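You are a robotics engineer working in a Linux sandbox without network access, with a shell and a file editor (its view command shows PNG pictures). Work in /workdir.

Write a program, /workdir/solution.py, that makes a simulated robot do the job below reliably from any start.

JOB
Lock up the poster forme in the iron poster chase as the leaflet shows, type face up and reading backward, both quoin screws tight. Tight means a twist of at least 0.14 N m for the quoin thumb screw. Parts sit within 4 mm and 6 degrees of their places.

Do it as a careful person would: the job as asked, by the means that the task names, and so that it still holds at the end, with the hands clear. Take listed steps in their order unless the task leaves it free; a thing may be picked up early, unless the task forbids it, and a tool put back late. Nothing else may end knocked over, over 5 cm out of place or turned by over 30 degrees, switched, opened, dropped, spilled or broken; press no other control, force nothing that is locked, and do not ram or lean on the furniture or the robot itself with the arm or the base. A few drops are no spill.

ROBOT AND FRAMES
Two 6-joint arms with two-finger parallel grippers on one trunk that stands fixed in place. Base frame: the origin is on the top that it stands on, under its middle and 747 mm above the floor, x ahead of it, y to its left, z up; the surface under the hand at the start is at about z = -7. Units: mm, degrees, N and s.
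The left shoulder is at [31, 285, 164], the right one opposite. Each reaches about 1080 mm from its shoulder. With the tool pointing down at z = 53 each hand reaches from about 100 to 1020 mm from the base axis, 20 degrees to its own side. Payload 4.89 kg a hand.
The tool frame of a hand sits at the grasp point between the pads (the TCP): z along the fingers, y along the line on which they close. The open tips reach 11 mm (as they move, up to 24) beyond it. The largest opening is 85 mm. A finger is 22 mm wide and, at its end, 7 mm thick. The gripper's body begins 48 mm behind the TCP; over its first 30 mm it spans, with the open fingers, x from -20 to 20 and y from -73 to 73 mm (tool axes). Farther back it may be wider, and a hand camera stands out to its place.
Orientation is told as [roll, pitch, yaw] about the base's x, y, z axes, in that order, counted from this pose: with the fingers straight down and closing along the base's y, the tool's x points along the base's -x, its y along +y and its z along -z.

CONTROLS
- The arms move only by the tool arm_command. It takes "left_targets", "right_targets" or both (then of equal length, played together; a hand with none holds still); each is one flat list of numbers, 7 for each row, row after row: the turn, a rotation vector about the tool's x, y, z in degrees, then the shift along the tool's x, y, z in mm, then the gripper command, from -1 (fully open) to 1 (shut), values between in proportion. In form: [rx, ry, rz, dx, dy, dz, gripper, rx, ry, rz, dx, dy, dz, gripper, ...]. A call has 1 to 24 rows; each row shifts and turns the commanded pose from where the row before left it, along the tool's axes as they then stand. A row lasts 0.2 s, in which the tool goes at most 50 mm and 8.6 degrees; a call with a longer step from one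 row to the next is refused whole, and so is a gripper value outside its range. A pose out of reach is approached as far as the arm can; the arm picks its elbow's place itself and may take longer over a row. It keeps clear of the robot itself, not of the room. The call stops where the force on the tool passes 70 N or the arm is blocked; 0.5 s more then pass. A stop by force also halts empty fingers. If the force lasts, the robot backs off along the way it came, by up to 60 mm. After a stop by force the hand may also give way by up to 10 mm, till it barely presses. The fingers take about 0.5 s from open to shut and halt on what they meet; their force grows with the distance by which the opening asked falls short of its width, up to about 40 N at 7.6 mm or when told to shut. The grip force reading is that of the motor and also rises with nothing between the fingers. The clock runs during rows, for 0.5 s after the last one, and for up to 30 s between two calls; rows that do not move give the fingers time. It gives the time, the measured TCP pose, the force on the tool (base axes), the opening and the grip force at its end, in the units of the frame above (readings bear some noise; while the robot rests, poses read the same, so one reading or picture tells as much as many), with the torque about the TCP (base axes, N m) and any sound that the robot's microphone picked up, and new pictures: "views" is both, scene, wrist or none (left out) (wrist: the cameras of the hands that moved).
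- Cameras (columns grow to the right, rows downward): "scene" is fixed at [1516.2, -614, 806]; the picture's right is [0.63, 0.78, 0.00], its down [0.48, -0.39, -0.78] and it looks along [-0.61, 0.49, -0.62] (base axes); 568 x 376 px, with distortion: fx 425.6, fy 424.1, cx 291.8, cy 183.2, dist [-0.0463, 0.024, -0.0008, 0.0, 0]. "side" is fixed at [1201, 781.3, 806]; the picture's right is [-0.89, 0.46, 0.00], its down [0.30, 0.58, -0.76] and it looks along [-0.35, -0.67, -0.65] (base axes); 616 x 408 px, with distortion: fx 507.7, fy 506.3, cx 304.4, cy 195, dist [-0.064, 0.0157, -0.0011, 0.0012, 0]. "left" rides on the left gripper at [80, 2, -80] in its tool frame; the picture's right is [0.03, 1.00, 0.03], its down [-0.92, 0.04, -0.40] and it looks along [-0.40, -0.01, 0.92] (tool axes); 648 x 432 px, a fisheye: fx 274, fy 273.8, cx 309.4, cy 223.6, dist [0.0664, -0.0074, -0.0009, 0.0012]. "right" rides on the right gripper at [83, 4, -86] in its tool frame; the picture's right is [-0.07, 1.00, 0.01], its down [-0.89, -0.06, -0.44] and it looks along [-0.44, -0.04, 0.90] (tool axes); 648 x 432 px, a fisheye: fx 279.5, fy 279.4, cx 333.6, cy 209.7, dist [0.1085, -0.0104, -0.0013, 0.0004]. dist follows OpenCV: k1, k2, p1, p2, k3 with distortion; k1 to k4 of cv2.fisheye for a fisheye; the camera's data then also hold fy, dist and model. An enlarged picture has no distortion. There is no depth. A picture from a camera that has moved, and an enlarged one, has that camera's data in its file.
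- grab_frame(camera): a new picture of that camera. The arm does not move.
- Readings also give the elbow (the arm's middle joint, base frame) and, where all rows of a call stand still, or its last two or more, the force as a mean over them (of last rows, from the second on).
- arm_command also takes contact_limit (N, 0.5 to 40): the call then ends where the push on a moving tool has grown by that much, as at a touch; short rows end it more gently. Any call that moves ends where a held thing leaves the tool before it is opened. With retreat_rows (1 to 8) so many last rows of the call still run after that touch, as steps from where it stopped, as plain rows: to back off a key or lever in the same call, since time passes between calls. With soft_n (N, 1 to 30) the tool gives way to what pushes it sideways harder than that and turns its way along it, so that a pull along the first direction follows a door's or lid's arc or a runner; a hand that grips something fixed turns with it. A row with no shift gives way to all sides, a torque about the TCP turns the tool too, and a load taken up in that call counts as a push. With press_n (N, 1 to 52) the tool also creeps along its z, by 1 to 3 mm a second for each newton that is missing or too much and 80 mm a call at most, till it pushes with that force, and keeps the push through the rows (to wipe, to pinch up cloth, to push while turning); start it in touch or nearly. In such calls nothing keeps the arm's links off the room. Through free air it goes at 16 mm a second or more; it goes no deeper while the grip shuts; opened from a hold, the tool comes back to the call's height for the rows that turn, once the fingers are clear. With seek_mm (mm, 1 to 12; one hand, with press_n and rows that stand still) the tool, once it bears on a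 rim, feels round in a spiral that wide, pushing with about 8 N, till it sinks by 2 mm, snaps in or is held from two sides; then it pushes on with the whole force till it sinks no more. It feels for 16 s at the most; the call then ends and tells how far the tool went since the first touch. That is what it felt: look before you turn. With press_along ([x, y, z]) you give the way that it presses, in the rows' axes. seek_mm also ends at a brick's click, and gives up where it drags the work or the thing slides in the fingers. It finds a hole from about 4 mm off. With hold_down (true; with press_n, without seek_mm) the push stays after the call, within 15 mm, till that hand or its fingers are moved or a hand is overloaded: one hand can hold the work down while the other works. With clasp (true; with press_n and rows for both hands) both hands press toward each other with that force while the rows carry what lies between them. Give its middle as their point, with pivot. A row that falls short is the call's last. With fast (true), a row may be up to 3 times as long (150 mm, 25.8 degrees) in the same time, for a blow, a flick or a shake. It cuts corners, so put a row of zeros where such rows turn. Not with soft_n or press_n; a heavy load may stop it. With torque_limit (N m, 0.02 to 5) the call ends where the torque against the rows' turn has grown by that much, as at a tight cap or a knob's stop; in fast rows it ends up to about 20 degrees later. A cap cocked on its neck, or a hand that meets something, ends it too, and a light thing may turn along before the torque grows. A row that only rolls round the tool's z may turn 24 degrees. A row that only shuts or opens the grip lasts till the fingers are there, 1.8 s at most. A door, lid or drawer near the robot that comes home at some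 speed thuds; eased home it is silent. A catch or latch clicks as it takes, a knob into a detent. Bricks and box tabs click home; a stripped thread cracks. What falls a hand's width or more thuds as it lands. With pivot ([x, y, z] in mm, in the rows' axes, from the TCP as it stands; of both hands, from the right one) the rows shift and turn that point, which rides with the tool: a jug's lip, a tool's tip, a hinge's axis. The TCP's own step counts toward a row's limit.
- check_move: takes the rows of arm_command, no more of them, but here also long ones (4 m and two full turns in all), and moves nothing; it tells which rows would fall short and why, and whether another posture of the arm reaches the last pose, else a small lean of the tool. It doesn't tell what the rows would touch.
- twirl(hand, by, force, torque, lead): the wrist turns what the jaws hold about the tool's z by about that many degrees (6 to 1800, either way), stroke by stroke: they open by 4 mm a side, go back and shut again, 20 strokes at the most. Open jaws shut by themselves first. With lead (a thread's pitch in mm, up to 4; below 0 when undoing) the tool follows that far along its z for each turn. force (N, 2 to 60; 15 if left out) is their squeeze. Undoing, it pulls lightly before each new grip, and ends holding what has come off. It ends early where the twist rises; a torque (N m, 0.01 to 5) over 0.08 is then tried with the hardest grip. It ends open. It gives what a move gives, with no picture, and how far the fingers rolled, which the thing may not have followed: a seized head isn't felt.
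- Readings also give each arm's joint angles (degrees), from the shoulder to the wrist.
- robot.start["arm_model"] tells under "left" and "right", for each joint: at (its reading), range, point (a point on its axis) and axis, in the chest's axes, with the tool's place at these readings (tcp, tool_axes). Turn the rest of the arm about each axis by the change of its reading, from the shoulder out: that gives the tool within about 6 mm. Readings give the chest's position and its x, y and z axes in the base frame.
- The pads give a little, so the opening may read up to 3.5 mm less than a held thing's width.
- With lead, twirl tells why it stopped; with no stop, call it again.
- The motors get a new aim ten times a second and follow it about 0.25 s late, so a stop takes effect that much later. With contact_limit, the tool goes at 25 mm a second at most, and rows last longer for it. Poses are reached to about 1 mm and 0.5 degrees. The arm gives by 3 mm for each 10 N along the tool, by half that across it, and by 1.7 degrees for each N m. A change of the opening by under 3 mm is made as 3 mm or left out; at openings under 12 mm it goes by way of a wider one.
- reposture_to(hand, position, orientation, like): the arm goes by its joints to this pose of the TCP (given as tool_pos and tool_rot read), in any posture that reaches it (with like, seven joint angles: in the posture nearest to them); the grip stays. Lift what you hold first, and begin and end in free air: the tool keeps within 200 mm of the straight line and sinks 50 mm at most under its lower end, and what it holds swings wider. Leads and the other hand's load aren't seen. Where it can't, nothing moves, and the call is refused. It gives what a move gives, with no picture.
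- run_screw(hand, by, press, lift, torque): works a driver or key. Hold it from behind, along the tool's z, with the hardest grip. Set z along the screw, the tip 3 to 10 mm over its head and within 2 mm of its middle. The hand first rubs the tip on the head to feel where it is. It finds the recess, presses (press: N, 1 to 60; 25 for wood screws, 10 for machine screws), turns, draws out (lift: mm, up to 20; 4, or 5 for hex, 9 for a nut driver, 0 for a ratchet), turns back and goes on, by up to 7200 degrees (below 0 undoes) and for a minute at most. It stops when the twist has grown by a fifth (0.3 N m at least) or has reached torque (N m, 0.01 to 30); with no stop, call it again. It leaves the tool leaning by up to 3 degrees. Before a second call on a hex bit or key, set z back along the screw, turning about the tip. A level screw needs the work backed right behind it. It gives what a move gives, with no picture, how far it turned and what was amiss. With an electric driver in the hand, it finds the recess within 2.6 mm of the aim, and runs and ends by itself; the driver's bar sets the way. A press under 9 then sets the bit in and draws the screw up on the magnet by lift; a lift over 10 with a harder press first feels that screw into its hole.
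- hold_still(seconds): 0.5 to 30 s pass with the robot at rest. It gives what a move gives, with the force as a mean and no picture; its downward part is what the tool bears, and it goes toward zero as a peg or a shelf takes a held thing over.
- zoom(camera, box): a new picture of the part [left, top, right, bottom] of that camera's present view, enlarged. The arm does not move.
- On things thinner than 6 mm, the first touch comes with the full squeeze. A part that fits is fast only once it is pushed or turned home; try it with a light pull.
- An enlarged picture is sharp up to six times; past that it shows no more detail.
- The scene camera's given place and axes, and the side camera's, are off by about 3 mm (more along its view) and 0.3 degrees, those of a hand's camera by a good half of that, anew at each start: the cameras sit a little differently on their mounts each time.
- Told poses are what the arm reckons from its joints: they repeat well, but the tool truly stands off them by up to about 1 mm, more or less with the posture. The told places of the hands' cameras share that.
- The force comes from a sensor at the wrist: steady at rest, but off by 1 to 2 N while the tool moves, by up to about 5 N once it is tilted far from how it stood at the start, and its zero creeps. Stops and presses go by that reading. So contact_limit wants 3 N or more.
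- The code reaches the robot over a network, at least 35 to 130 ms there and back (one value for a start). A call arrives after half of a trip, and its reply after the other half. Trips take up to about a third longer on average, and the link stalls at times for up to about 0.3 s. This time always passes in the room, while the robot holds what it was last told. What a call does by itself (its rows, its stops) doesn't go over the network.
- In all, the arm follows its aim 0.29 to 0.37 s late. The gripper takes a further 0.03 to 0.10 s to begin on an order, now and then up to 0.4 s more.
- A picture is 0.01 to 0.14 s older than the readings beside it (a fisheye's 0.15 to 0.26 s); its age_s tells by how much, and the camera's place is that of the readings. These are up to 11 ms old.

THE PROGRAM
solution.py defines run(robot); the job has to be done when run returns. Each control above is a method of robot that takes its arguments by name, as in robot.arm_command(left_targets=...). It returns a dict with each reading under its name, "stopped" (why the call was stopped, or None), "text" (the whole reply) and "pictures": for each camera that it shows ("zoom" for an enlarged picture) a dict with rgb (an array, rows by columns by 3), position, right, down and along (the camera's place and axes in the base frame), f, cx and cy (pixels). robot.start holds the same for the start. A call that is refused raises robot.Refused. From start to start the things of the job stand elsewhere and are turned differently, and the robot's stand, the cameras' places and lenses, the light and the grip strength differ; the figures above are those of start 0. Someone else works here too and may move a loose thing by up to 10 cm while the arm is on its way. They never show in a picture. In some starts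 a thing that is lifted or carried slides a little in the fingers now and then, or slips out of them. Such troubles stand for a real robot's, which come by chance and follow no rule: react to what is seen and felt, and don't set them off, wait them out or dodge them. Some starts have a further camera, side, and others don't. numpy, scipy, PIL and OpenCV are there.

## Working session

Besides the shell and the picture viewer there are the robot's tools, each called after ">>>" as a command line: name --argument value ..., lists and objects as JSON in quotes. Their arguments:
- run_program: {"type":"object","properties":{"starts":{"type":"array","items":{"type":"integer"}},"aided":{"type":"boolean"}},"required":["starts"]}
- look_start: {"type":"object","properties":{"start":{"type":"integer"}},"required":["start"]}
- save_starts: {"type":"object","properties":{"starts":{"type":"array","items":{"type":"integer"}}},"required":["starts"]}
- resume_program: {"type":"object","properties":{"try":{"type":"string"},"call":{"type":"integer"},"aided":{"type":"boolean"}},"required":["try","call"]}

Start 0 reads:
t: 0.0
left_tool_pos: [531.1, 180.2, 333.3]
left_tool_rot: [0.0, 0.0, 0.0]
left_contact_force: [0.0, 0.0, 0.0]
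left_moment: [0.0, 0.0, 0.0]
left_opening: 85.2
left_finger_force: 0.1
left_joint angles: [12.2, 2.6, 0.0, 89.3, 91.9, 90.0, 12.2]
left_elbow: [78.2, 409.2, 589.0]
right_tool_pos: [618.6, -192.4, 244.5]
right_tool_rot: [0.0, 0.1, -0.1]
right_contact_force: [0.0, 0.0, 0.0]
right_moment: [0.0, 0.0, 0.0]
right_opening: 85.2
right_finger_force: 0.0
right_joint angles: [9.4, 14.6, 0.0, 88.5, 103.0, 90.0, 9.4]
right_elbow: [164.1, -396.1, 575.0]
chest position: [-0.1, 0.0, 163.9]
chest axes: [[1.0, -0.0005, 0.0], [0.0005, 1.0, 0.0], [0.0, 0.0, 1.0]]
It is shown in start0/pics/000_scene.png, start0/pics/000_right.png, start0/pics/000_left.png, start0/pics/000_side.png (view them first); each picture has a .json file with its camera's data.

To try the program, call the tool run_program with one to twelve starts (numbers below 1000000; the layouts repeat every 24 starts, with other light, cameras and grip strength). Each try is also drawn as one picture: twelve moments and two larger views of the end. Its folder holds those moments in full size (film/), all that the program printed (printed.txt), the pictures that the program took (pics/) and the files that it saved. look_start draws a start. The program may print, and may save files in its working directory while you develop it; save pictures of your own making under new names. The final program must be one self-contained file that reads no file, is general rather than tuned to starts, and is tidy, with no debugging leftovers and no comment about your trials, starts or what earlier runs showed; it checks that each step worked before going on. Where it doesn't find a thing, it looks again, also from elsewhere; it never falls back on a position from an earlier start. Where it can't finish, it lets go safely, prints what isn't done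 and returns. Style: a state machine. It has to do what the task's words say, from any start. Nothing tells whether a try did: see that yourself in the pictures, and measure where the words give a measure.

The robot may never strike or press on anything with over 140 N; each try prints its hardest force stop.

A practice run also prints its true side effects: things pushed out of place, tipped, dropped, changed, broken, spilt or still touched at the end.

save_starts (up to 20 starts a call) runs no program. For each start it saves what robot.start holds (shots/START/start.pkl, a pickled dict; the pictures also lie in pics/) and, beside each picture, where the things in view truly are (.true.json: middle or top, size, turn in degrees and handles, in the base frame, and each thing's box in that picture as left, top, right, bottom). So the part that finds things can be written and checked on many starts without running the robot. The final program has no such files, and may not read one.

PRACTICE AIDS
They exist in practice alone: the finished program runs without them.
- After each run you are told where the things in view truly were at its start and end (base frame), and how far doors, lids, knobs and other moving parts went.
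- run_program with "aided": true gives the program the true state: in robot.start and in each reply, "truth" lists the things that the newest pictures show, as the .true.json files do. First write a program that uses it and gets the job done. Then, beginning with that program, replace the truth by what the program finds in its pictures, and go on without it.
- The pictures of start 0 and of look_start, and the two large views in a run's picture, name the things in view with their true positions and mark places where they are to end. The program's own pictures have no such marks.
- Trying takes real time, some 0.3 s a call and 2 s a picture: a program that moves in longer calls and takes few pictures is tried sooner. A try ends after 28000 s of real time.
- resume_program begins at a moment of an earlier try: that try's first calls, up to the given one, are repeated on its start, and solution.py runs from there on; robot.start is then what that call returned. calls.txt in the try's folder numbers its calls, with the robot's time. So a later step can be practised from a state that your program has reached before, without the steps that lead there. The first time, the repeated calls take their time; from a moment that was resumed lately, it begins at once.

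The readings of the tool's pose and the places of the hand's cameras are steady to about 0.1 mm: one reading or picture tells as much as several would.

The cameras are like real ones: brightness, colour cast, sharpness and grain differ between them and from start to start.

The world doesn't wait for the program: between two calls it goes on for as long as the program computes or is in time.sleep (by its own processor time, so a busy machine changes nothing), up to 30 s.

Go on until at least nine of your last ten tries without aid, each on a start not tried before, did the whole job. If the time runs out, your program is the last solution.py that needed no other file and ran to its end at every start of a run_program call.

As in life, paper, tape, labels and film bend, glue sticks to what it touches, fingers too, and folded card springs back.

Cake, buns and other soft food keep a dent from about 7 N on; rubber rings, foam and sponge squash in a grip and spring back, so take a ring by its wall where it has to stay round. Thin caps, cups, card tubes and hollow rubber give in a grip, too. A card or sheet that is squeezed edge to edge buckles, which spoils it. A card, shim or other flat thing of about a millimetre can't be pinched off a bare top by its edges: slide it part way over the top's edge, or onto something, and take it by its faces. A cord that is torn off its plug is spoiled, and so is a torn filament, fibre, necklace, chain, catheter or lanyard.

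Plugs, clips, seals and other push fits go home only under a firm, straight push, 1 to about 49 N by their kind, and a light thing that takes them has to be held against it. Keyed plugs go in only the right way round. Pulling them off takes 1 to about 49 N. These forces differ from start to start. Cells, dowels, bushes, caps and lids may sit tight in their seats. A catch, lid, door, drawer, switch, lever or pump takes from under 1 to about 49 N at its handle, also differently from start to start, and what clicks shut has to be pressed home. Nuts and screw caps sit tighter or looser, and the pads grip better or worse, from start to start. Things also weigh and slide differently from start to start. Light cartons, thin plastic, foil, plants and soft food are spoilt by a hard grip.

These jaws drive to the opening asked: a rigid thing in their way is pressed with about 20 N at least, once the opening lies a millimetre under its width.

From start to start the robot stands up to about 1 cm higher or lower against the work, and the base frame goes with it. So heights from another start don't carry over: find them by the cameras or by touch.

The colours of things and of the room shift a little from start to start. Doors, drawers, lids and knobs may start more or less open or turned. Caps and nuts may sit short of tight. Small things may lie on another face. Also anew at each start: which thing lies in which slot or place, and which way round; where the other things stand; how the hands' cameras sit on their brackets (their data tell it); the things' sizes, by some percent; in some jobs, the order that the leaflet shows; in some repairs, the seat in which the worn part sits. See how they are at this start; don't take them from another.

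```bash
cd /workdir; ls -laR . | head -50; cat start0/pics/*.json; nproc; free -g; python3 -c "import cv2, scipy, numpy; print(cv2.__version__, scipy.__version__, numpy.__version__)"
```

```text
.:
total 16
drwxr-xr-x  4 agent agent 4096 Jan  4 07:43 .
drwxr-xr-x 22 root  root  4096 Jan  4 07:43 ..
drwxr-xr-x  2 agent agent 4096 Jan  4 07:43 pics
drwxr-xr-x  3 agent agent 4096 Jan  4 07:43 start0

./pics:
total 8
drwxr-xr-x 2 agent agent 4096 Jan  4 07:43 .
drwxr-xr-x 4 agent agent 4096 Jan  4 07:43 ..

./start0:
total 12
drwxr-xr-x 3 agent agent 4096 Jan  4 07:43 .
drwxr-xr-x 4 agent agent 4096 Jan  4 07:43 ..
drwxr-xr-x 2 agent agent 4096 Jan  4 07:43 pics

./start0/pics:
total 1676
drwxr-xr-x 2 agent agent   4096 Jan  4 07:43 .
drwxr-xr-x 3 agent agent   4096 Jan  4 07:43 ..
-rw-r--r-- 1 agent agent    274 Jan  1  1970 000_left.json
-rw-r--r-- 1 agent agent 409871 Jan  1  1970 000_left.png
-rw-r--r-- 1 agent agent    274 Jan  1  1970 000_right.json
-rw-r--r-- 1 agent agent 438567 Jan  1  1970 000_right.png
-rw-r--r-- 1 agent agent    269 Jan  1  1970 000_scene.json
-rw-r--r-- 1 agent agent 402265 Jan  1  1970 000_scene.png
-rw-r--r-- 1 agent agent    273 Jan  1  1970 000_side.json
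-rw-r--r-- 1 agent agent 427789 Jan  1  1970 000_side.png
{"position": [450.7, 181.9, 413.1], "right": [-0.0267, 0.9992, -0.0285], "down": [0.9163, 0.0359, 0.3988], "along": [0.3995, -0.0156, -0.9166], "f": 274.0, "cx": 309.4, "cy": 223.6, "fy": 273.8, "dist": [0.0664, -0.0074, -0.0009, 0.0012], "model": "fisheye", "age_s": 0.174}{"position": [535.3, -187.3, 331.1], "right": [0.072, 0.9974, -0.0124], "down": [0.8946, -0.0592, 0.4428], "along": [0.4409, -0.0429, -0.8966], "f": 279.5, "cx": 333.6, "cy": 209.7, "fy": 279.4, "dist": [0.1085, -0.0104, -0.0013, 0.0004], "model": "fisheye", "age_s": 0.236}{"position": [1516.2, -614.0, 806.0], "right": [0.628, 0.7782, 0.0], "down": [0.4838, -0.3905, -0.7832], "along": [-0.6095, 0.4919, -0.6218], "f": 425.6, "cx": 291.8, "cy": 183.2, "fy": 424.1, "dist": [-0.0463, 0.024, -0.0008, 0.0, 0], "model": "radial", "age_s": 0.08}{"position": [1201.0, 781.3, 806.0], "right": [-0.8876, 0.4607, 0.0], "down": [0.2999, 0.5779, -0.759], "along": [-0.3496, -0.6737, -0.6511], "f": 507.7, "cx": 304.4, "cy": 195.0, "fy": 506.3, "dist": [-0.064, 0.0157, -0.0011, 0.0012, 0], "model": "radial", "age_s": 0.085}2
               total        used        free      shared  buff/cache   available
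Mem:               3           0           3           0           0           3
Swap:              0           0           0
4.12.0 1.16.1 2.3.5
```

View /workdir/start0/pics/000_scene.png

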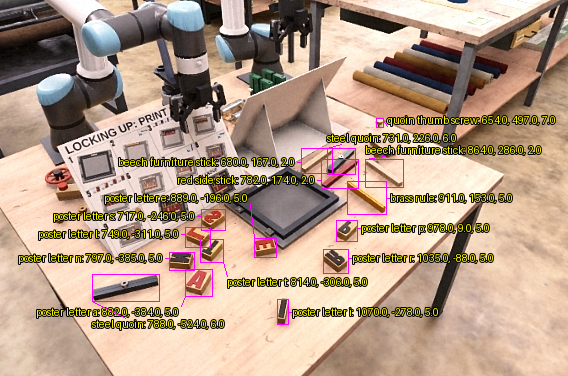

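View /workdir/start0/pics/000_right.png

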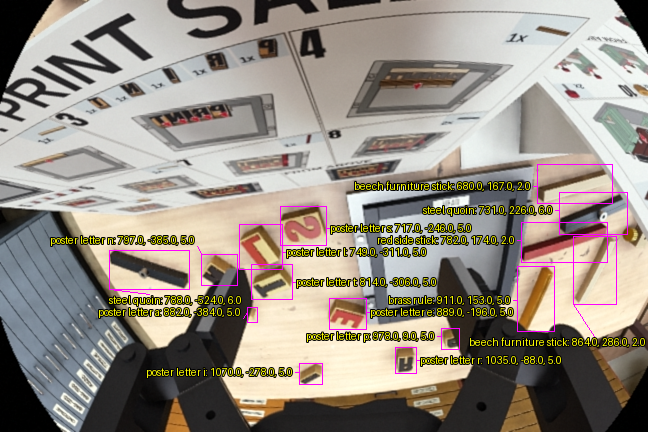

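View /workdir/start0/pics/000_left.png

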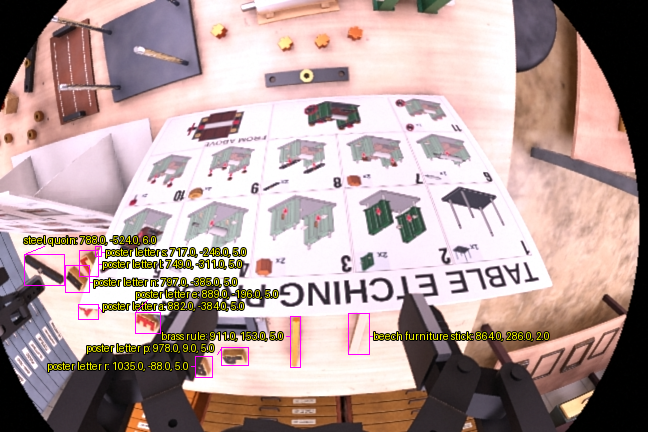

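View /workdir/start0/pics/000_side.png

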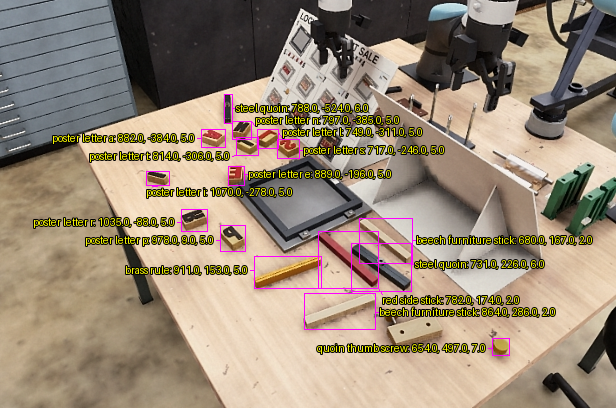

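>>> save_starts --starts '[0,1,2,3,4,5,6,7,8,9,10,11,12,13,14,15,16,17,18,19]'

```text
shots/0: start.pkl, pics/000_scene.true.json, pics/000_right.true.json, pics/000_left.true.json, pics/000_side.true.json
shots/1: start.pkl, pics/000_scene.true.json, pics/000_right.true.json, pics/000_left.true.json, pics/000_side.true.json
shots/2: start.pkl, pics/000_scene.true.json, pics/000_right.true.json, pics/000_left.true.json, pics/000_side.true.json
shots/3: start.pkl, pics/000_scene.true.json, pics/000_right.true.json, pics/000_left.true.json, pics/000_side.true.json
shots/4: start.pkl, pics/000_scene.true.json, pics/000_right.true.json, pics/000_left.true.json, pics/000_side.true.json
shots/5: start.pkl, pics/000_scene.true.json, pics/000_right.true.json, pics/000_left.true.json, pics/000_side.true.json
shots/6: start.pkl, pics/000_scene.true.json, pics/000_right.true.json, pics/000_left.true.json, pics/000_side.true.json
shots/7: start.pkl, pics/000_scene.true.json, pics/000_right.true.json, pics/000_left.true.json, pics/000_side.true.json
shots/8: start.pkl, pics/000_scene.true.json, pics/000_right.true.json, pics/000_left.true.json, pics/000_side.true.json
shots/9: start.pkl, pics/000_scene.true.json, pics/000_right.true.json, pics/000_left.true.json, pics/000_side.true.json
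shots/10: start.pkl, pics/000_scene.true.json, pics/000_right.true.json, pics/000_left.true.json, pics/000_side.true.json
shots/11: start.pkl, pics/000_scene.true.json, pics/000_right.true.json, pics/000_left.true.json, pics/000_side.true.json
shots/12: start.pkl, pics/000_scene.true.json, pics/000_right.true.json, pics/000_left.true.json, pics/000_side.true.json
shots/13: start.pkl, pics/000_scene.true.json, pics/000_right.true.json, pics/000_left.true.json, pics/000_side.true.json
shots/14: start.pkl, pics/000_scene.true.json, pics/000_right.true.json, pics/000_left.true.json, pics/000_side.true.json
start 15: the simulator could not run this start; take another
shots/16: start.pkl, pics/000_scene.true.json, pics/000_right.true.json, pics/000_left.true.json, pics/000_side.true.json
shots/17: start.pkl, pics/000_scene.true.json, pics/000_right.true.json, pics/000_left.true.json, pics/000_side.true.json
shots/18: start.pkl, pics/000_scene.true.json, pics/000_right.true.json, pics/000_left.true.json, pics/000_side.true.json
start 19: the simulator could not run this start; take another
```

>>> save_starts --starts '[20,21,22,23]'

```text
shots/20: start.pkl, pics/000_scene.true.json, pics/000_right.true.json, pics/000_left.true.json, pics/000_side.true.json
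shots/21: start.pkl, pics/000_scene.true.json, pics/000_right.true.json, pics/000_left.true.json, pics/000_side.true.json
shots/22: start.pkl, pics/000_scene.true.json, pics/000_right.true.json, pics/000_left.true.json, pics/000_side.true.json
shots/23: start.pkl, pics/000_scene.true.json, pics/000_right.true.json, pics/000_left.true.json, pics/000_side.true.json
```

```bash
cd /workdir; ls shots/0 shots/0/pics; cat shots/0/pics/000_scene.true.json; echo; cat shots/0/pics/000_side.true.json; python3 -c "
import pickle
d=pickle.load(open('shots/0/start.pkl','rb'))
for k,v in d.items():
    if k=='pictures':
        for c,p in v.items(): print(c,{a:(b.shape if a=='rgb' else b) for a,b in p.items()})
    else: print(k,repr(v))
"
```

```text
shots/0:
pics
start.pkl

shots/0/pics:
000_left.json
000_left.png
000_left.true.json
000_right.json
000_right.png
000_right.true.json
000_scene.json
000_scene.png
000_scene.true.json
000_side.json
000_side.png
000_side.true.json
{"time_s": 0.0, "things": [{"name": "poster letter p", "centre": [978.0, 9.0, 5.0], "size": [31.0, 52.0, 24.0], "yaw": -169.0, "tilt": 0, "foot_top_z": [-7.0, 17.0], "box": [336, 220, 357, 241]}, {"name": "poster letter r", "centre": [1035.0, -88.0, 5.0], "size": [32.0, 52.0, 24.0], "yaw": -88.0, "tilt": 0, "foot_top_z": [-7.0, 17.0], "box": [323, 249, 348, 273]}, {"name": "poster letter i", "centre": [1070.0, -278.0, 5.0], "size": [17.0, 52.0, 24.0], "yaw": -137.0, "tilt": 0, "foot_top_z": [-7.0, 17.0], "box": [277, 299, 288, 324]}, {"name": "poster letter n", "centre": [797.0, -385.0, 5.0], "size": [34.0, 52.0, 24.0], "yaw": 136.0, "tilt": 0, "foot_top_z": [-7.0, 17.0], "box": [169, 252, 194, 270]}, {"name": "poster letter t", "centre": [814.0, -306.0, 5.0], "size": [30.0, 52.0, 24.0], "yaw": -156.0, "tilt":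 0, "foot_top_z": [-7.0, 17.0], "box": [200, 239, 223, 262]}, {"name": "poster letter s", "centre": [717.0, -246.0, 5.0], "size": [37.0, 52.0, 24.0], "yaw": -169.0, "tilt": 0, "foot_top_z": [-7.0, 17.0], "box": [201, 209, 225, 230]}, {"name": "poster letter a", "centre": [882.0, -384.0, 5.0], "size": [40.0, 52.0, 24.0], "yaw": 33.0, "tilt": 0, "foot_top_z": [-7.0, 17.0], "box": [185, 269, 212, 296]}, {"name": "poster letter l", "centre": [749.0, -311.0, 5.0], "size": [33.0, 52.0, 24.0], "yaw": -66.0, "tilt": 0, "foot_top_z": [-7.0, 17.0], "box": [185, 227, 210, 247]}, {"name": "poster letter e", "centre": [889.0, -196.0, 5.0], "size": [35.0, 52.0, 24.0], "yaw": 155.0, "tilt": 0, "foot_top_z": [-7.0, 17.0], "box": [254, 238, 276, 257]}, {"name": "beech furniture stick", "centre": [864.0, 286.0, 2.0], "size": [146.0, 18.0, 17.0], "yaw": 176.0, "tilt": 0, "foot_top_z": [-7.0, 10.0], "box": [365, 159, 403, 187]}, {"name": "beech furniture stick", "centre": [680.0, 167.0, 2.0], "size": [146.0, 18.0, 17.0], "yaw": -79.0, "tilt": 0, "foot_top_z": [-7.0, 10.0], "box": [301, 148, 332, 173]}, {"name": "brass rule", "centre": [911.0, 153.0, 5.0], "size": [146.0, 12.0, 24.0], "yaw": -2.0, "tilt": 0, "foot_top_z": [-7.0, 17.0], "box": [347, 181, 386, 214]}, {"name": "red side stick", "centre": [782.0, 174.0, 2.0], "size": [173.0, 17.0, 17.0], "yaw": -79.0, "tilt": 0, "foot_top_z": [-7.0, 10.0], "box": [321, 159, 358, 188]}, {"name": "steel quoin", "centre": [731.0, 226.0, 6.0], "size": [145.0, 21.0, 25.0], "yaw": -74.0, "tilt": 0, "foot_top_z": [-7.0, 18.0], "box": [327, 148, 355, 174]}, {"name": "steel quoin", "centre": [788.0, -524.0, 6.0], "size": [145.0, 21.0, 25.0], "yaw": -110.0, "tilt": 0, "foot_top_z": [-7.0, 18.0], "box": [92, 274, 159, 301]}, {"name": "quoin thumb screw", "centre":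 [654.0, 497.0, 7.0], "size": [26.0, 26.0, 28.0], "yaw": 153.0, "tilt": 0, "foot_top_z": [-7.0, 21.0], "box": [376, 118, 383, 127]}]}
{"time_s": 0.0, "things": [{"name": "poster letter p", "centre": [978.0, 9.0, 5.0], "size": [31.0, 52.0, 24.0], "yaw": -169.0, "tilt": 0, "foot_top_z": [-7.0, 17.0], "box": [220, 225, 245, 251]}, {"name": "poster letter r", "centre": [1035.0, -88.0, 5.0], "size": [32.0, 52.0, 24.0], "yaw": -88.0, "tilt": 0, "foot_top_z": [-7.0, 17.0], "box": [181, 209, 207, 231]}, {"name": "poster letter i", "centre": [1070.0, -278.0, 5.0], "size": [17.0, 52.0, 24.0], "yaw": -137.0, "tilt": 0, "foot_top_z": [-7.0, 17.0], "box": [146, 171, 169, 185]}, {"name": "poster letter n", "centre": [797.0, -385.0, 5.0], "size": [34.0, 52.0, 24.0], "yaw": 136.0, "tilt": 0, "foot_top_z": [-7.0, 17.0], "box": [232, 121, 251, 139]}, {"name": "poster letter t", "centre": [814.0, -306.0, 5.0], "size": [30.0, 52.0, 24.0], "yaw": -156.0, "tilt": 0, "foot_top_z": [-7.0, 17.0], "box": [236, 137, 258, 155]}, {"name": "poster letter s", "centre": [717.0, -246.0, 5.0], "size": [37.0, 52.0, 24.0], "yaw": -169.0, "tilt": 0, "foot_top_z": [-7.0, 17.0], "box": [277, 139, 299, 158]}, {"name": "poster letter a", "centre": [882.0, -384.0, 5.0], "size": [40.0, 52.0, 24.0], "yaw": 33.0, "tilt": 0, "foot_top_z": [-7.0, 17.0], "box": [201, 129, 225, 147]}, {"name": "poster letter l", "centre": [749.0, -311.0, 5.0], "size": [33.0, 52.0, 24.0], "yaw": -66.0, "tilt": 0, "foot_top_z": [-7.0, 17.0], "box": [257, 129, 278, 148]}, {"name": "poster letter e", "centre": [889.0, -196.0, 5.0], "size": [35.0, 52.0, 24.0], "yaw": 155.0, "tilt": 0, "foot_top_z": [-7.0, 17.0], "box": [228, 166, 244, 185]}, {"name": "beech furniture stick", "centre": [864.0, 286.0, 2.0], "size": [146.0, 18.0, 17.0], "yaw":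 176.0, "tilt": 0, "foot_top_z": [-7.0, 10.0], "box": [304, 293, 375, 329]}, {"name": "beech furniture stick", "centre": [680.0, 167.0, 2.0], "size": [146.0, 18.0, 17.0], "yaw": -79.0, "tilt": 0, "foot_top_z": [-7.0, 10.0], "box": [359, 218, 412, 263]}, {"name": "brass rule", "centre": [911.0, 153.0, 5.0], "size": [146.0, 12.0, 24.0], "yaw": -2.0, "tilt": 0, "foot_top_z": [-7.0, 17.0], "box": [254, 256, 321, 288]}, {"name": "red side stick", "centre": [782.0, 174.0, 2.0], "size": [173.0, 17.0, 17.0], "yaw": -79.0, "tilt": 0, "foot_top_z": [-7.0, 10.0], "box": [318, 231, 378, 288]}, {"name": "steel quoin", "centre": [731.0, 226.0, 6.0], "size": [145.0, 21.0, 25.0], "yaw": -74.0, "tilt": 0, "foot_top_z": [-7.0, 18.0], "box": [351, 243, 411, 291]}, {"name": "steel quoin", "centre": [788.0, -524.0, 6.0], "size": [145.0, 21.0, 25.0], "yaw": -110.0, "tilt": 0, "foot_top_z": [-7.0, 18.0], "box": [224, 94, 232, 123]}, {"name": "quoin thumb screw", "centre": [654.0, 497.0, 7.0], "size": [26.0, 26.0, 28.0], "yaw": 153.0, "tilt": 0, "foot_top_z": [-7.0, 21.0], "box": [492, 338, 509, 355]}]}stopped None
text 't: 0.0\nleft_tool_pos: [531.1, 180.2, 333.3]\nleft_tool_rot: [0.0, 0.0, 0.0]\nleft_contact_force: [0.0, 0.0, 0.0]\nleft_moment: [0.0, 0.0, 0.0]\nleft_opening: 85.2\nleft_finger_force: 0.1\nleft_joint angles: [12.2, 2.6, 0.0, 89.3, 91.9, 90.0, 12.2]\nleft_elbow: [78.2, 409.2, 589.0]\nright_tool_pos: [618.6, -192.4, 244.5]\nright_tool_rot: [0.0, 0.1, -0.1]\nright_contact_force: [0.0, 0.0, 0.0]\nright_moment: [0.0, 0.0, 0.0]\nright_opening: 85.2\nright_finger_force: 0.0\nright_joint angles: [9.4, 14.6, 0.0, 88.5, 103.0, 90.0, 9.4]\nright_elbow: [164.1, -396.1, 575.0]\nchest position: [-0.1, 0.0, 163.9]\nchest axes: [[1.0, -0.0005, 0.0], [0.0005, 1.0, 0.0], [0.0, 0.0, 1.0]]'
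t 0.0
left_tool_pos [531.1, 180.2, 333.3]
left_tool_rot [0.0, 0.0, 0.0]
left_contact_force [0.0, 0.0, 0.0]
left_moment [0.0, 0.0, 0.0]
left_opening 85.2
left_finger_force 0.1
left_joint angles [12.2, 2.6, 0.0, 89.3, 91.9, 90.0, 12.2]
left_elbow [78.2, 409.2, 589.0]
right_tool_pos [618.6, -192.4, 244.5]
right_tool_rot [0.0, 0.1, -0.1]
right_contact_force [0.0, 0.0, 0.0]
right_moment [0.0, 0.0, 0.0]
right_opening 85.2
right_finger_force 0.0
right_joint angles [9.4, 14.6, 0.0, 88.5, 103.0, 90.0, 9.4]
right_elbow [164.1, -396.1, 575.0]
chest position [-0.1, 0.0, 163.9]
chest axes [[1.0, -0.0005, 0.0], [0.0005, 1.0, 0.0], [0.0, 0.0, 1.0]]
scene {'position': array([1516.2, -614. ,  806. ]), 'right': array([0.628 , 0.7782, 0.    ]), 'down': array([ 0.4838, -0.3905, -0.7832]), 'along': array([-0.6095,  0.4919, -0.6218]), 'f': 425.6, 'cx': 291.8, 'cy': 183.2, 'fy': 424.1, 'dist': array([-0.0463,  0.024 , -0.0008,  0.    ,  0.    ]), 'model': 'radial', 'age_s': 0.08, 'rgb': (376, 568, 3)}
right {'position': array([ 535.3, -187.3,  331.1]), 'right': array([ 0.072 ,  0.9974, -0.0124]), 'down': array([ 0.8946, -0.0592,  0.4428]), 'along': array([ 0.4409, -0.0429, -0.8966]), 'f': 279.5, 'cx': 333.6, 'cy': 209.7, 'fy': 279.4, 'dist': array([ 0.1085, -0.0104, -0.0013,  0.0004]), 'model': 'fisheye', 'age_s': 0.236, 'rgb': (432, 648, 3)}
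left {'position': array([450.7, 181.9, 413.1]), 'right': array([-0.0267,  0.9992, -0.0285]), 'down': array([0.9163, 0.0359, 0.3988]), 'along': array([ 0.3995, -0.0156, -0.9166]), 'f': 274.0, 'cx': 309.4, 'cy': 223.6, 'fy': 273.8, 'dist': array([ 0.0664, -0.0074, -0.0009,  0.0012]), 'model': 'fisheye', 'age_s': 0.174, 'rgb': (432, 648, 3)}
side {'position': array([1201. ,  781.3,  806. ]), 'right': array([-0.8876,  0.4607,  0.    ]), 'down': array([ 0.2999,  0.5779, -0.759 ]), 'along': array([-0.3496, -0.6737, -0.6511]), 'f': 507.7, 'cx': 304.4, 'cy': 195.0, 'fy': 506.3, 'dist': array([-0.064 ,  0.0157, -0.0011,  0.0012,  0.    ]), 'model': 'radial', 'age_s': 0.085, 'rgb': (408, 616, 3)}
arm_model {'left': {'at': [12.24, 2.63, 0.0, 89.29, 91.9, 89.97, 12.24], 'range': [[-170.0, 170.0], [-95.0, 112.0], [0.0, 0.0], [2.0, 164.0], [-66.0, 273.0], [-170.0, 170.0], [-175.0, 175.0]], 'point': [[60.0, 420.0, 0.0], [30.7, 285.1, 0.0], [30.7, 285.1, 0.0], [77.6, 409.0, 424.6], [460.5, 325.9, 411.4], [433.5, 201.8, 411.4], [531.2, 180.6, 311.4]], 'axis': [[0.0, 0.0, -1.0], [0.2121, 0.9773, 0.0], [0.0, 0.0, 0.0], [0.2121, 0.9773, 0.0], [-0.2121, -0.9773, 0.0], [0.9773, -0.2121, -0.0005], [0.0006, 0.0004, 1.0]], 'slides': [False, False, False, False, False, False, False], 'tcp': [531.1, 180.5, 169.3], 'tool_axes': [[-1.0, 0.0001, 0.0006], [0.0001, 1.0, -0.0004], [-0.0006, -0.0004, -1.0]]}, 'right': {'at': [9.37, 14.56, 0.0, 88.53, 103.03, 90.04, 9.43], 'range': [[-170.0, 170.0], [-95.0, 112.0], [0.0, 0.0], [2.0, 164.0], [-66.0, 273.0], [-170.0, 170.0], [-175.0, 175.0]], 'point': [[60.0, -420.0, 0.0], [37.5, -283.8, 0.0], [37.5, -283.8, 0.0], [164.2, -395.7, 411.4], [541.0, -333.5, 322.6], [520.3, -208.2, 322.6], [618.9, -192.0, 222.5]], 'axis': [[0.0, 0.0, 1.0], [-0.1628, 0.9867, 0.0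], [0.0, 0.0, 0.0], [-0.1628, 0.9867, 0.0], [0.1628, -0.9867, 0.0], [-0.9867, -0.1628, 0.001], [-0.0009, -0.0008, -1.0]], 'slides': [False, False, False, False, False, False, False], 'tcp': [618.7, -192.2, 80.5], 'tool_axes': [[-1.0, 0.0011, 0.0009], [0.0011, 1.0, -0.0008], [-0.0009, -0.0008, -1.0]]}}
```

View /workdir/shots/0/pics/000_scene.png

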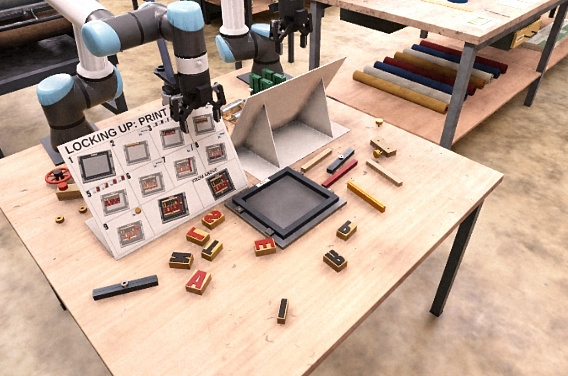

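```bash
cd /workdir; mkdir -p v; cat > mont.py <<'E'
import sys, cv2, numpy as np
def mont(files, out, cols=3, scale=1.0, labels=None):
    ims=[cv2.imread(f) if isinstance(f,str) else f for f in files]
    h=max(i.shape[0] for i in ims); w=max(i.shape[1] for i in ims)
    rows=(len(ims)+cols-1)//cols
    M=np.zeros((rows*h,cols*w,3),np.uint8)
    for k,i in enumerate(ims):
        r,c=divmod(k,cols); M[r*h:r*h+i.shape[0],c*w:c*w+i.shape[1]]=i
        if labels: cv2.putText(M,str(labels[k]),(c*w+4,r*h+20),0,0.7,(0,255,0),2)
    if scale!=1: M=cv2.resize(M,None,fx=scale,fy=scale,interpolation=cv2.INTER_AREA if scale<1 else cv2.INTER_CUBIC)
    cv2.imwrite(out,M)
E
python3 -c "
from mont import *
s=[1,2,3,4,5,6,7,8,9]
mont([f'shots/{i}/pics/000_scene.png' for i in s],'v/a.png',3,1,s)
s=[10,11,12,13,14,16,17,18,20,21,22,23]
mont([f'shots/{i}/pics/000_scene.png' for i in s],'v/b.png',3,1,s)
"
python3 - <<'E'
import json,glob,pickle
for i in range(24):
    try: d=pickle.load(open(f'/workdir/shots/{i}/start.pkl','rb'))
    except: continue
    T={}
    for f in glob.glob(f'/workdir/shots/{i}/pics/*.true.json'):
        for t in json.load(open(f))['things']:
            T[(t['name'],tuple(t['centre']))]=t
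    print(i,len(T),d['left_tool_pos'],d['right_tool_pos'],d['pictures']['scene']['position'],d['pictures']['scene']['rgb'].shape,d['pictures']['scene']['f'],d['pictures']['side']['position'] if 'side' in d['pictures'] else None, d['pictures']['left']['rgb'].shape,d['pictures']['left']['model'],d['pictures']['left']['f'])
E
```

```text
0 16 [531.1, 180.2, 333.3] [618.6, -192.4, 244.5] [1516.2 -614.   806. ] (376, 568, 3) 425.6 [1201.   781.3  806. ] (432, 648, 3) fisheye 274.0
1 16 [640.3, 95.3, 289.2] [484.5, -387.2, 334.9] [1451.2  530.6 1275.1] (376, 568, 3) 493.4 [1133.3 -737.5 1003.8] (432, 648, 3) fisheye 280.1
2 16 [544.5, 134.5, 314.5] [508.6, -236.4, 283.5] [1731.7  703.2  816.8] (376, 568, 3) 460.2 [1185.3 -962.6  652.5] (432, 648, 3) fisheye 270.7
3 16 [545.0, 133.2, 277.6] [557.9, -263.6, 289.0] [1262.6 -772.6  842.7] (376, 568, 3) 376.0 [1324.8  489.2  842.7] (432, 648, 3) fisheye 300.4
4 16 [531.3, 179.1, 262.7] [633.6, -313.7, 275.8] [ 1182.  -1050.9  1109.5] (376, 568, 3) 425.1 [1596.2  576.9 1109.5] (432, 648, 3) fisheye 274.6
5 16 [600.6, 256.5, 297.2] [542.9, -140.4, 301.7] [1286.9 -758.6  655.7] (376, 568, 3) 392.0 [1451.9  707.4  655.7] (432, 648, 3) fisheye 302.8
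6 16 [529.9, 186.2, 342.3] [613.4, -198.5, 289.9] [1152.2 -729.7  758. ] (376, 568, 3) 390.6 [1387.   524.7  758. ] (432, 648, 3) fisheye 286.8
7 16 [575.4, 169.8, 309.0] [551.4, -311.6, 337.2] [1346.2 -733.4  760.1] (376, 568, 3) 387.8 [1351.7  600.   790.3] (432, 648, 3) fisheye 260.6
8 16 [486.2, 279.9, 261.3] [662.1, -221.9, 264.7] [1401.   864.5 1037. ] (376, 568, 3) 493.4 [1294.4 -641.3  814.1] (432, 648, 3) fisheye 283.3
9 16 [472.7, -40.8, 252.7] [461.0, -556.8, 286.8] [1131.4 -834.4  801.1] (376, 568, 3) 416.1 [ 1647.  -1244.9  1173.1] (432, 648, 3) fisheye 299.2
10 16 [537.5, 160.7, 286.0] [618.0, -290.5, 350.9] [ 956.6 -770.9  865.9] (376, 568, 3) 302.4 [ 1557.4 -1106.3  1362.1] (432, 648, 3) fisheye 312.6
11 16 [530.2, 184.0, 243.9] [543.5, -354.8, 292.5] [1519.1  551.7 1184.1] (376, 568, 3) 465.7 [1329.5 -613.1  928.9] (432, 648, 3) fisheye 288.3
12 16 [496.9, 259.1, 325.8] [512.3, -229.3, 297.8] [1359.8 1116.4  842.6] (376, 568, 3) 483.6 [1362.8 -631.3 1275.8] (432, 648, 3) fisheye 307.9
13 16 [616.6, 259.8, 289.3] [537.5, -331.8, 324.9] [1170.1  637.   926.2] (376, 568, 3) 322.9 [1996.3 1097.4 1032.3] (432, 648, 3) fisheye 269.4
14 16 [650.2, 278.7, 277.1] [590.1, -307.3, 325.9] [1196.2  572.2  982.2] (376, 568, 3) 429.9 [1470.8 -702.7  791.2] (432, 648, 3) fisheye 267.6
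16 16 [580.5, 283.7, 325.5] [608.0, -284.6, 248.9] [1253.4  553.9  981.5] (376, 568, 3) 374.5 [1376.4 -763.5 1248.1] (432, 648, 3) fisheye 283.1
17 16 [522.3, 204.7, 316.6] [675.6, -378.3, 267.5] [1326.4  440.8  848.6] (376, 568, 3) 361.1 [ 1441.1 -1261.6  1355.4] (432, 648, 3) fisheye 276.4
18 16 [608.8, 245.4, 298.1] [501.1, -252.4, 306.2] [1391.3 -829.4 1139.8] (376, 568, 3) 478.8 [1413.2  815.  1139.8] (432, 648, 3) fisheye 293.6
20 16 [528.3, 187.5, 314.5] [643.0, -188.4, 244.6] [ 992.  -587.9  955.5] (376, 568, 3) 316.6 [1508.  -871.9 1528.2] (432, 648, 3) fisheye 274.5
21 16 [507.1, 240.2, 299.1] [532.0, -178.4, 289.6] [1354.6 -628.9  811.8] (376, 568, 3) 403.4 [1357.5  690.2  843. ] (432, 648, 3) fisheye 273.9
22 16 [526.7, 192.5, 343.5] [512.2, -228.7, 257.2] [1285.   674.9  774.9] (376, 568, 3) 391.4 [1572. -925.  927.] (432, 648, 3) fisheye 279.2
23 16 [573.3, 224.9, 274.7] [521.4, -206.6, 327.5] [1319.8  411.  1005.9] (376, 568, 3) 396.9 [1134.  -606.  1005.9] (432, 648, 3) fisheye 281.4
```

View /workdir/v/a.png

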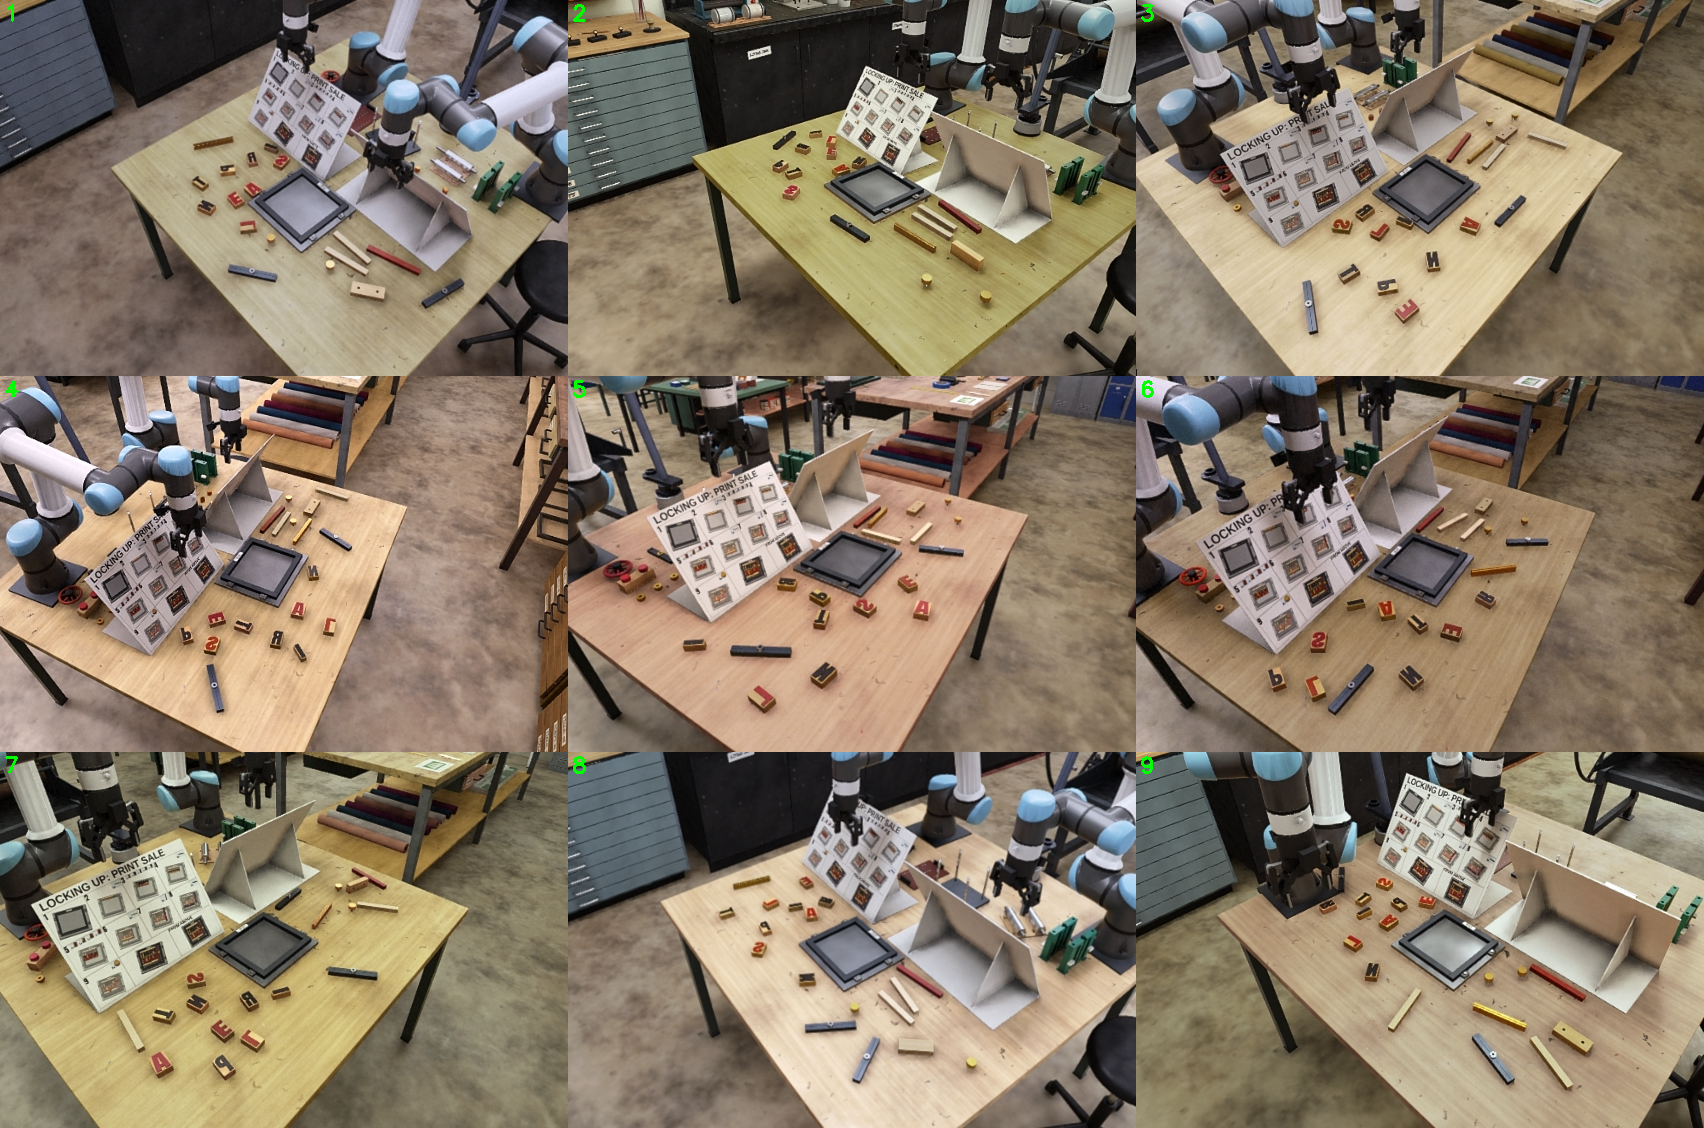

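View /workdir/v/b.png

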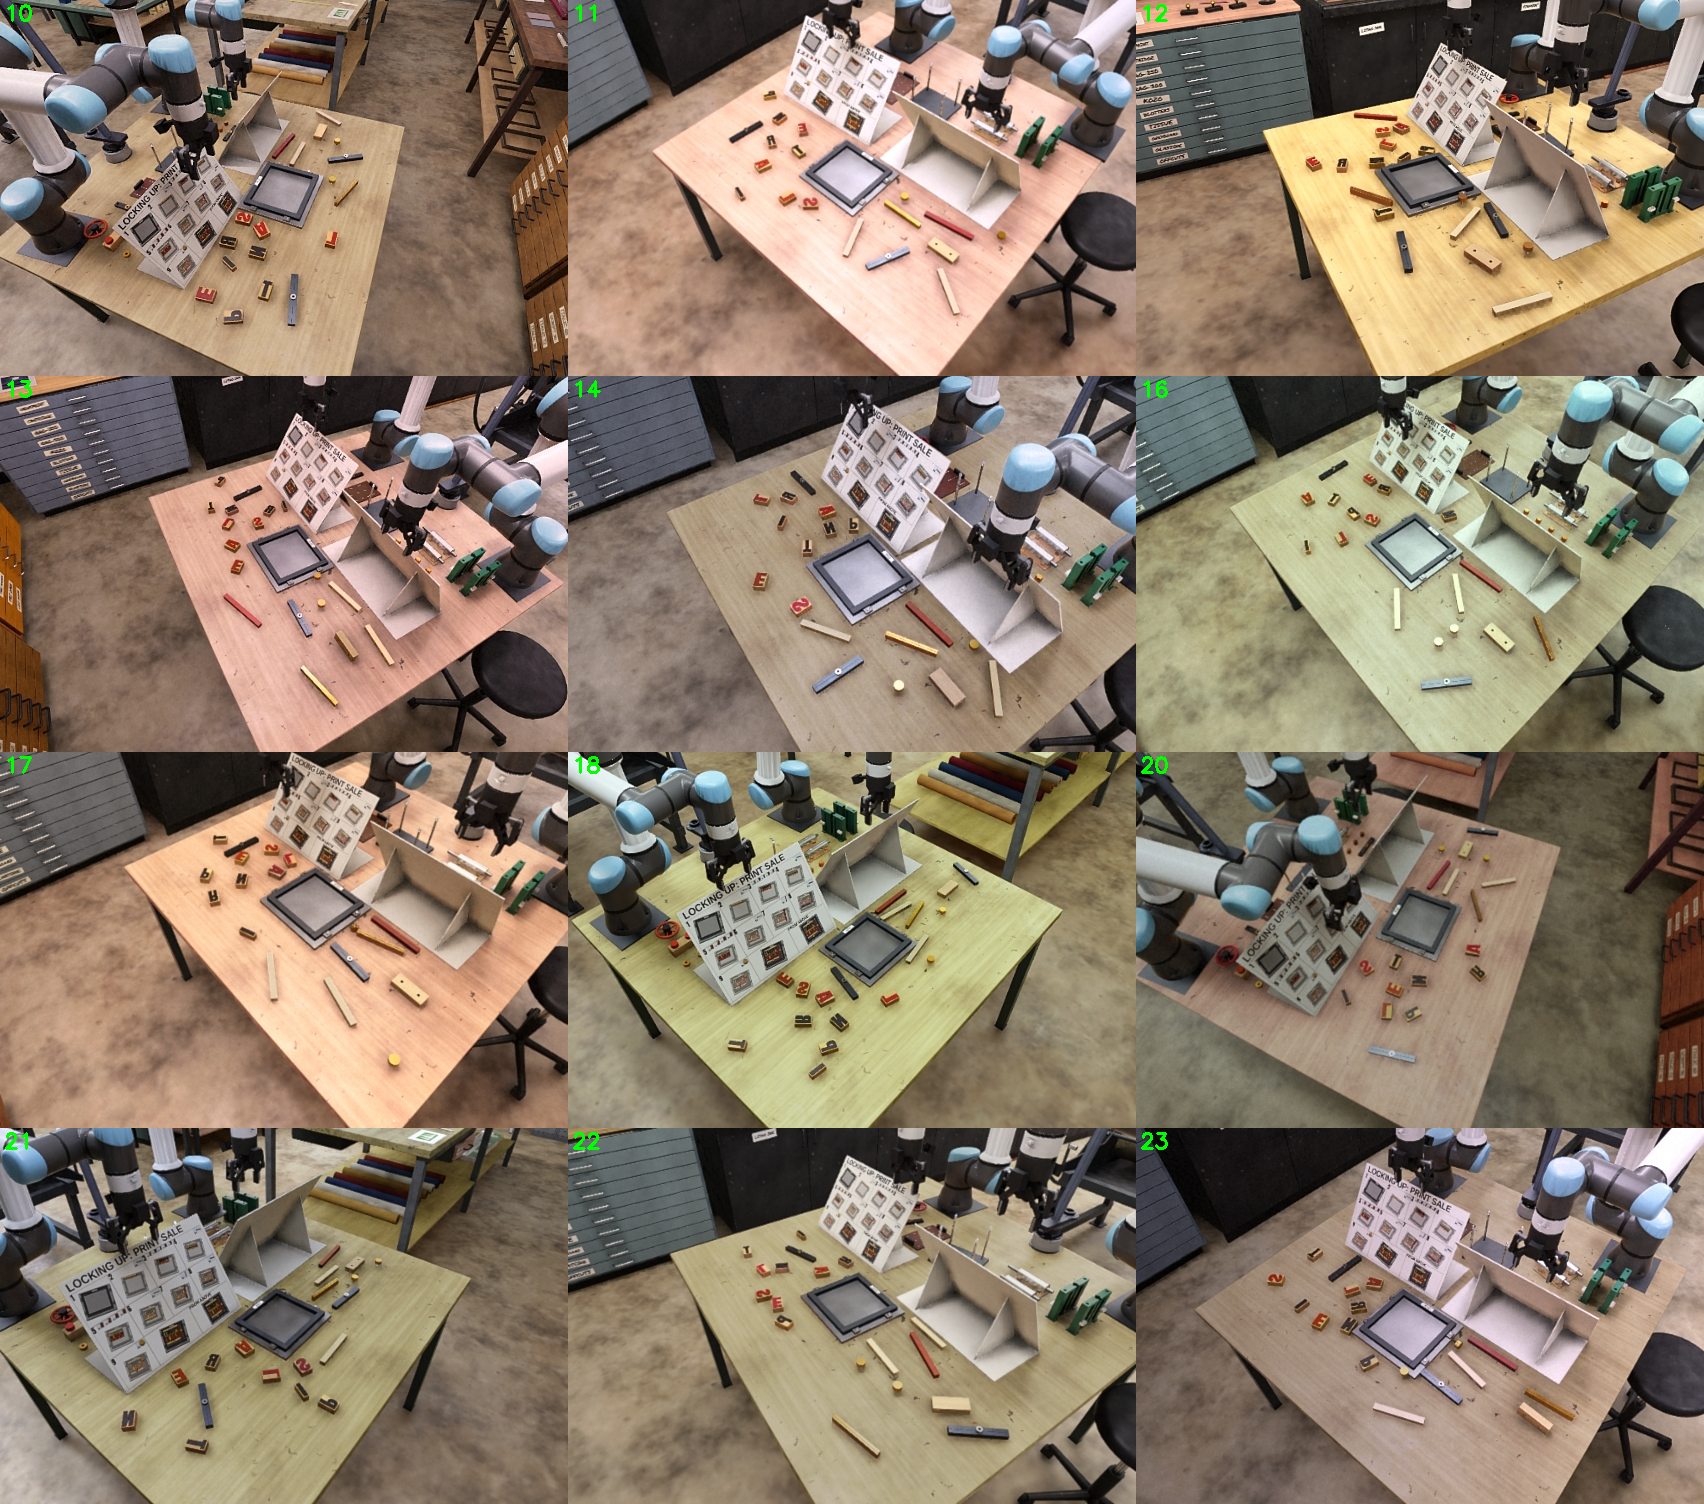

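```bash
cd /workdir; cat > solution.py <<'E'
import numpy as np, cv2
def run(robot):
    for t in robot.start.get('truth',[]): print(t)
    for k,b in enumerate([[75,80,245,250],[75,95,165,185],[140,80,230,170],[95,160,185,250],[160,130,250,220],[225,145,335,230]]):
        r=robot.zoom(camera='scene',box=b)
        p=r['pictures']['zoom']
        print(k,{a:(b.shape if a=='rgb' else b) for a,b in p.items()}, r.keys())
        print(r['text'])
        print(r.get('truth'))
E
```

```text
(no output)
```

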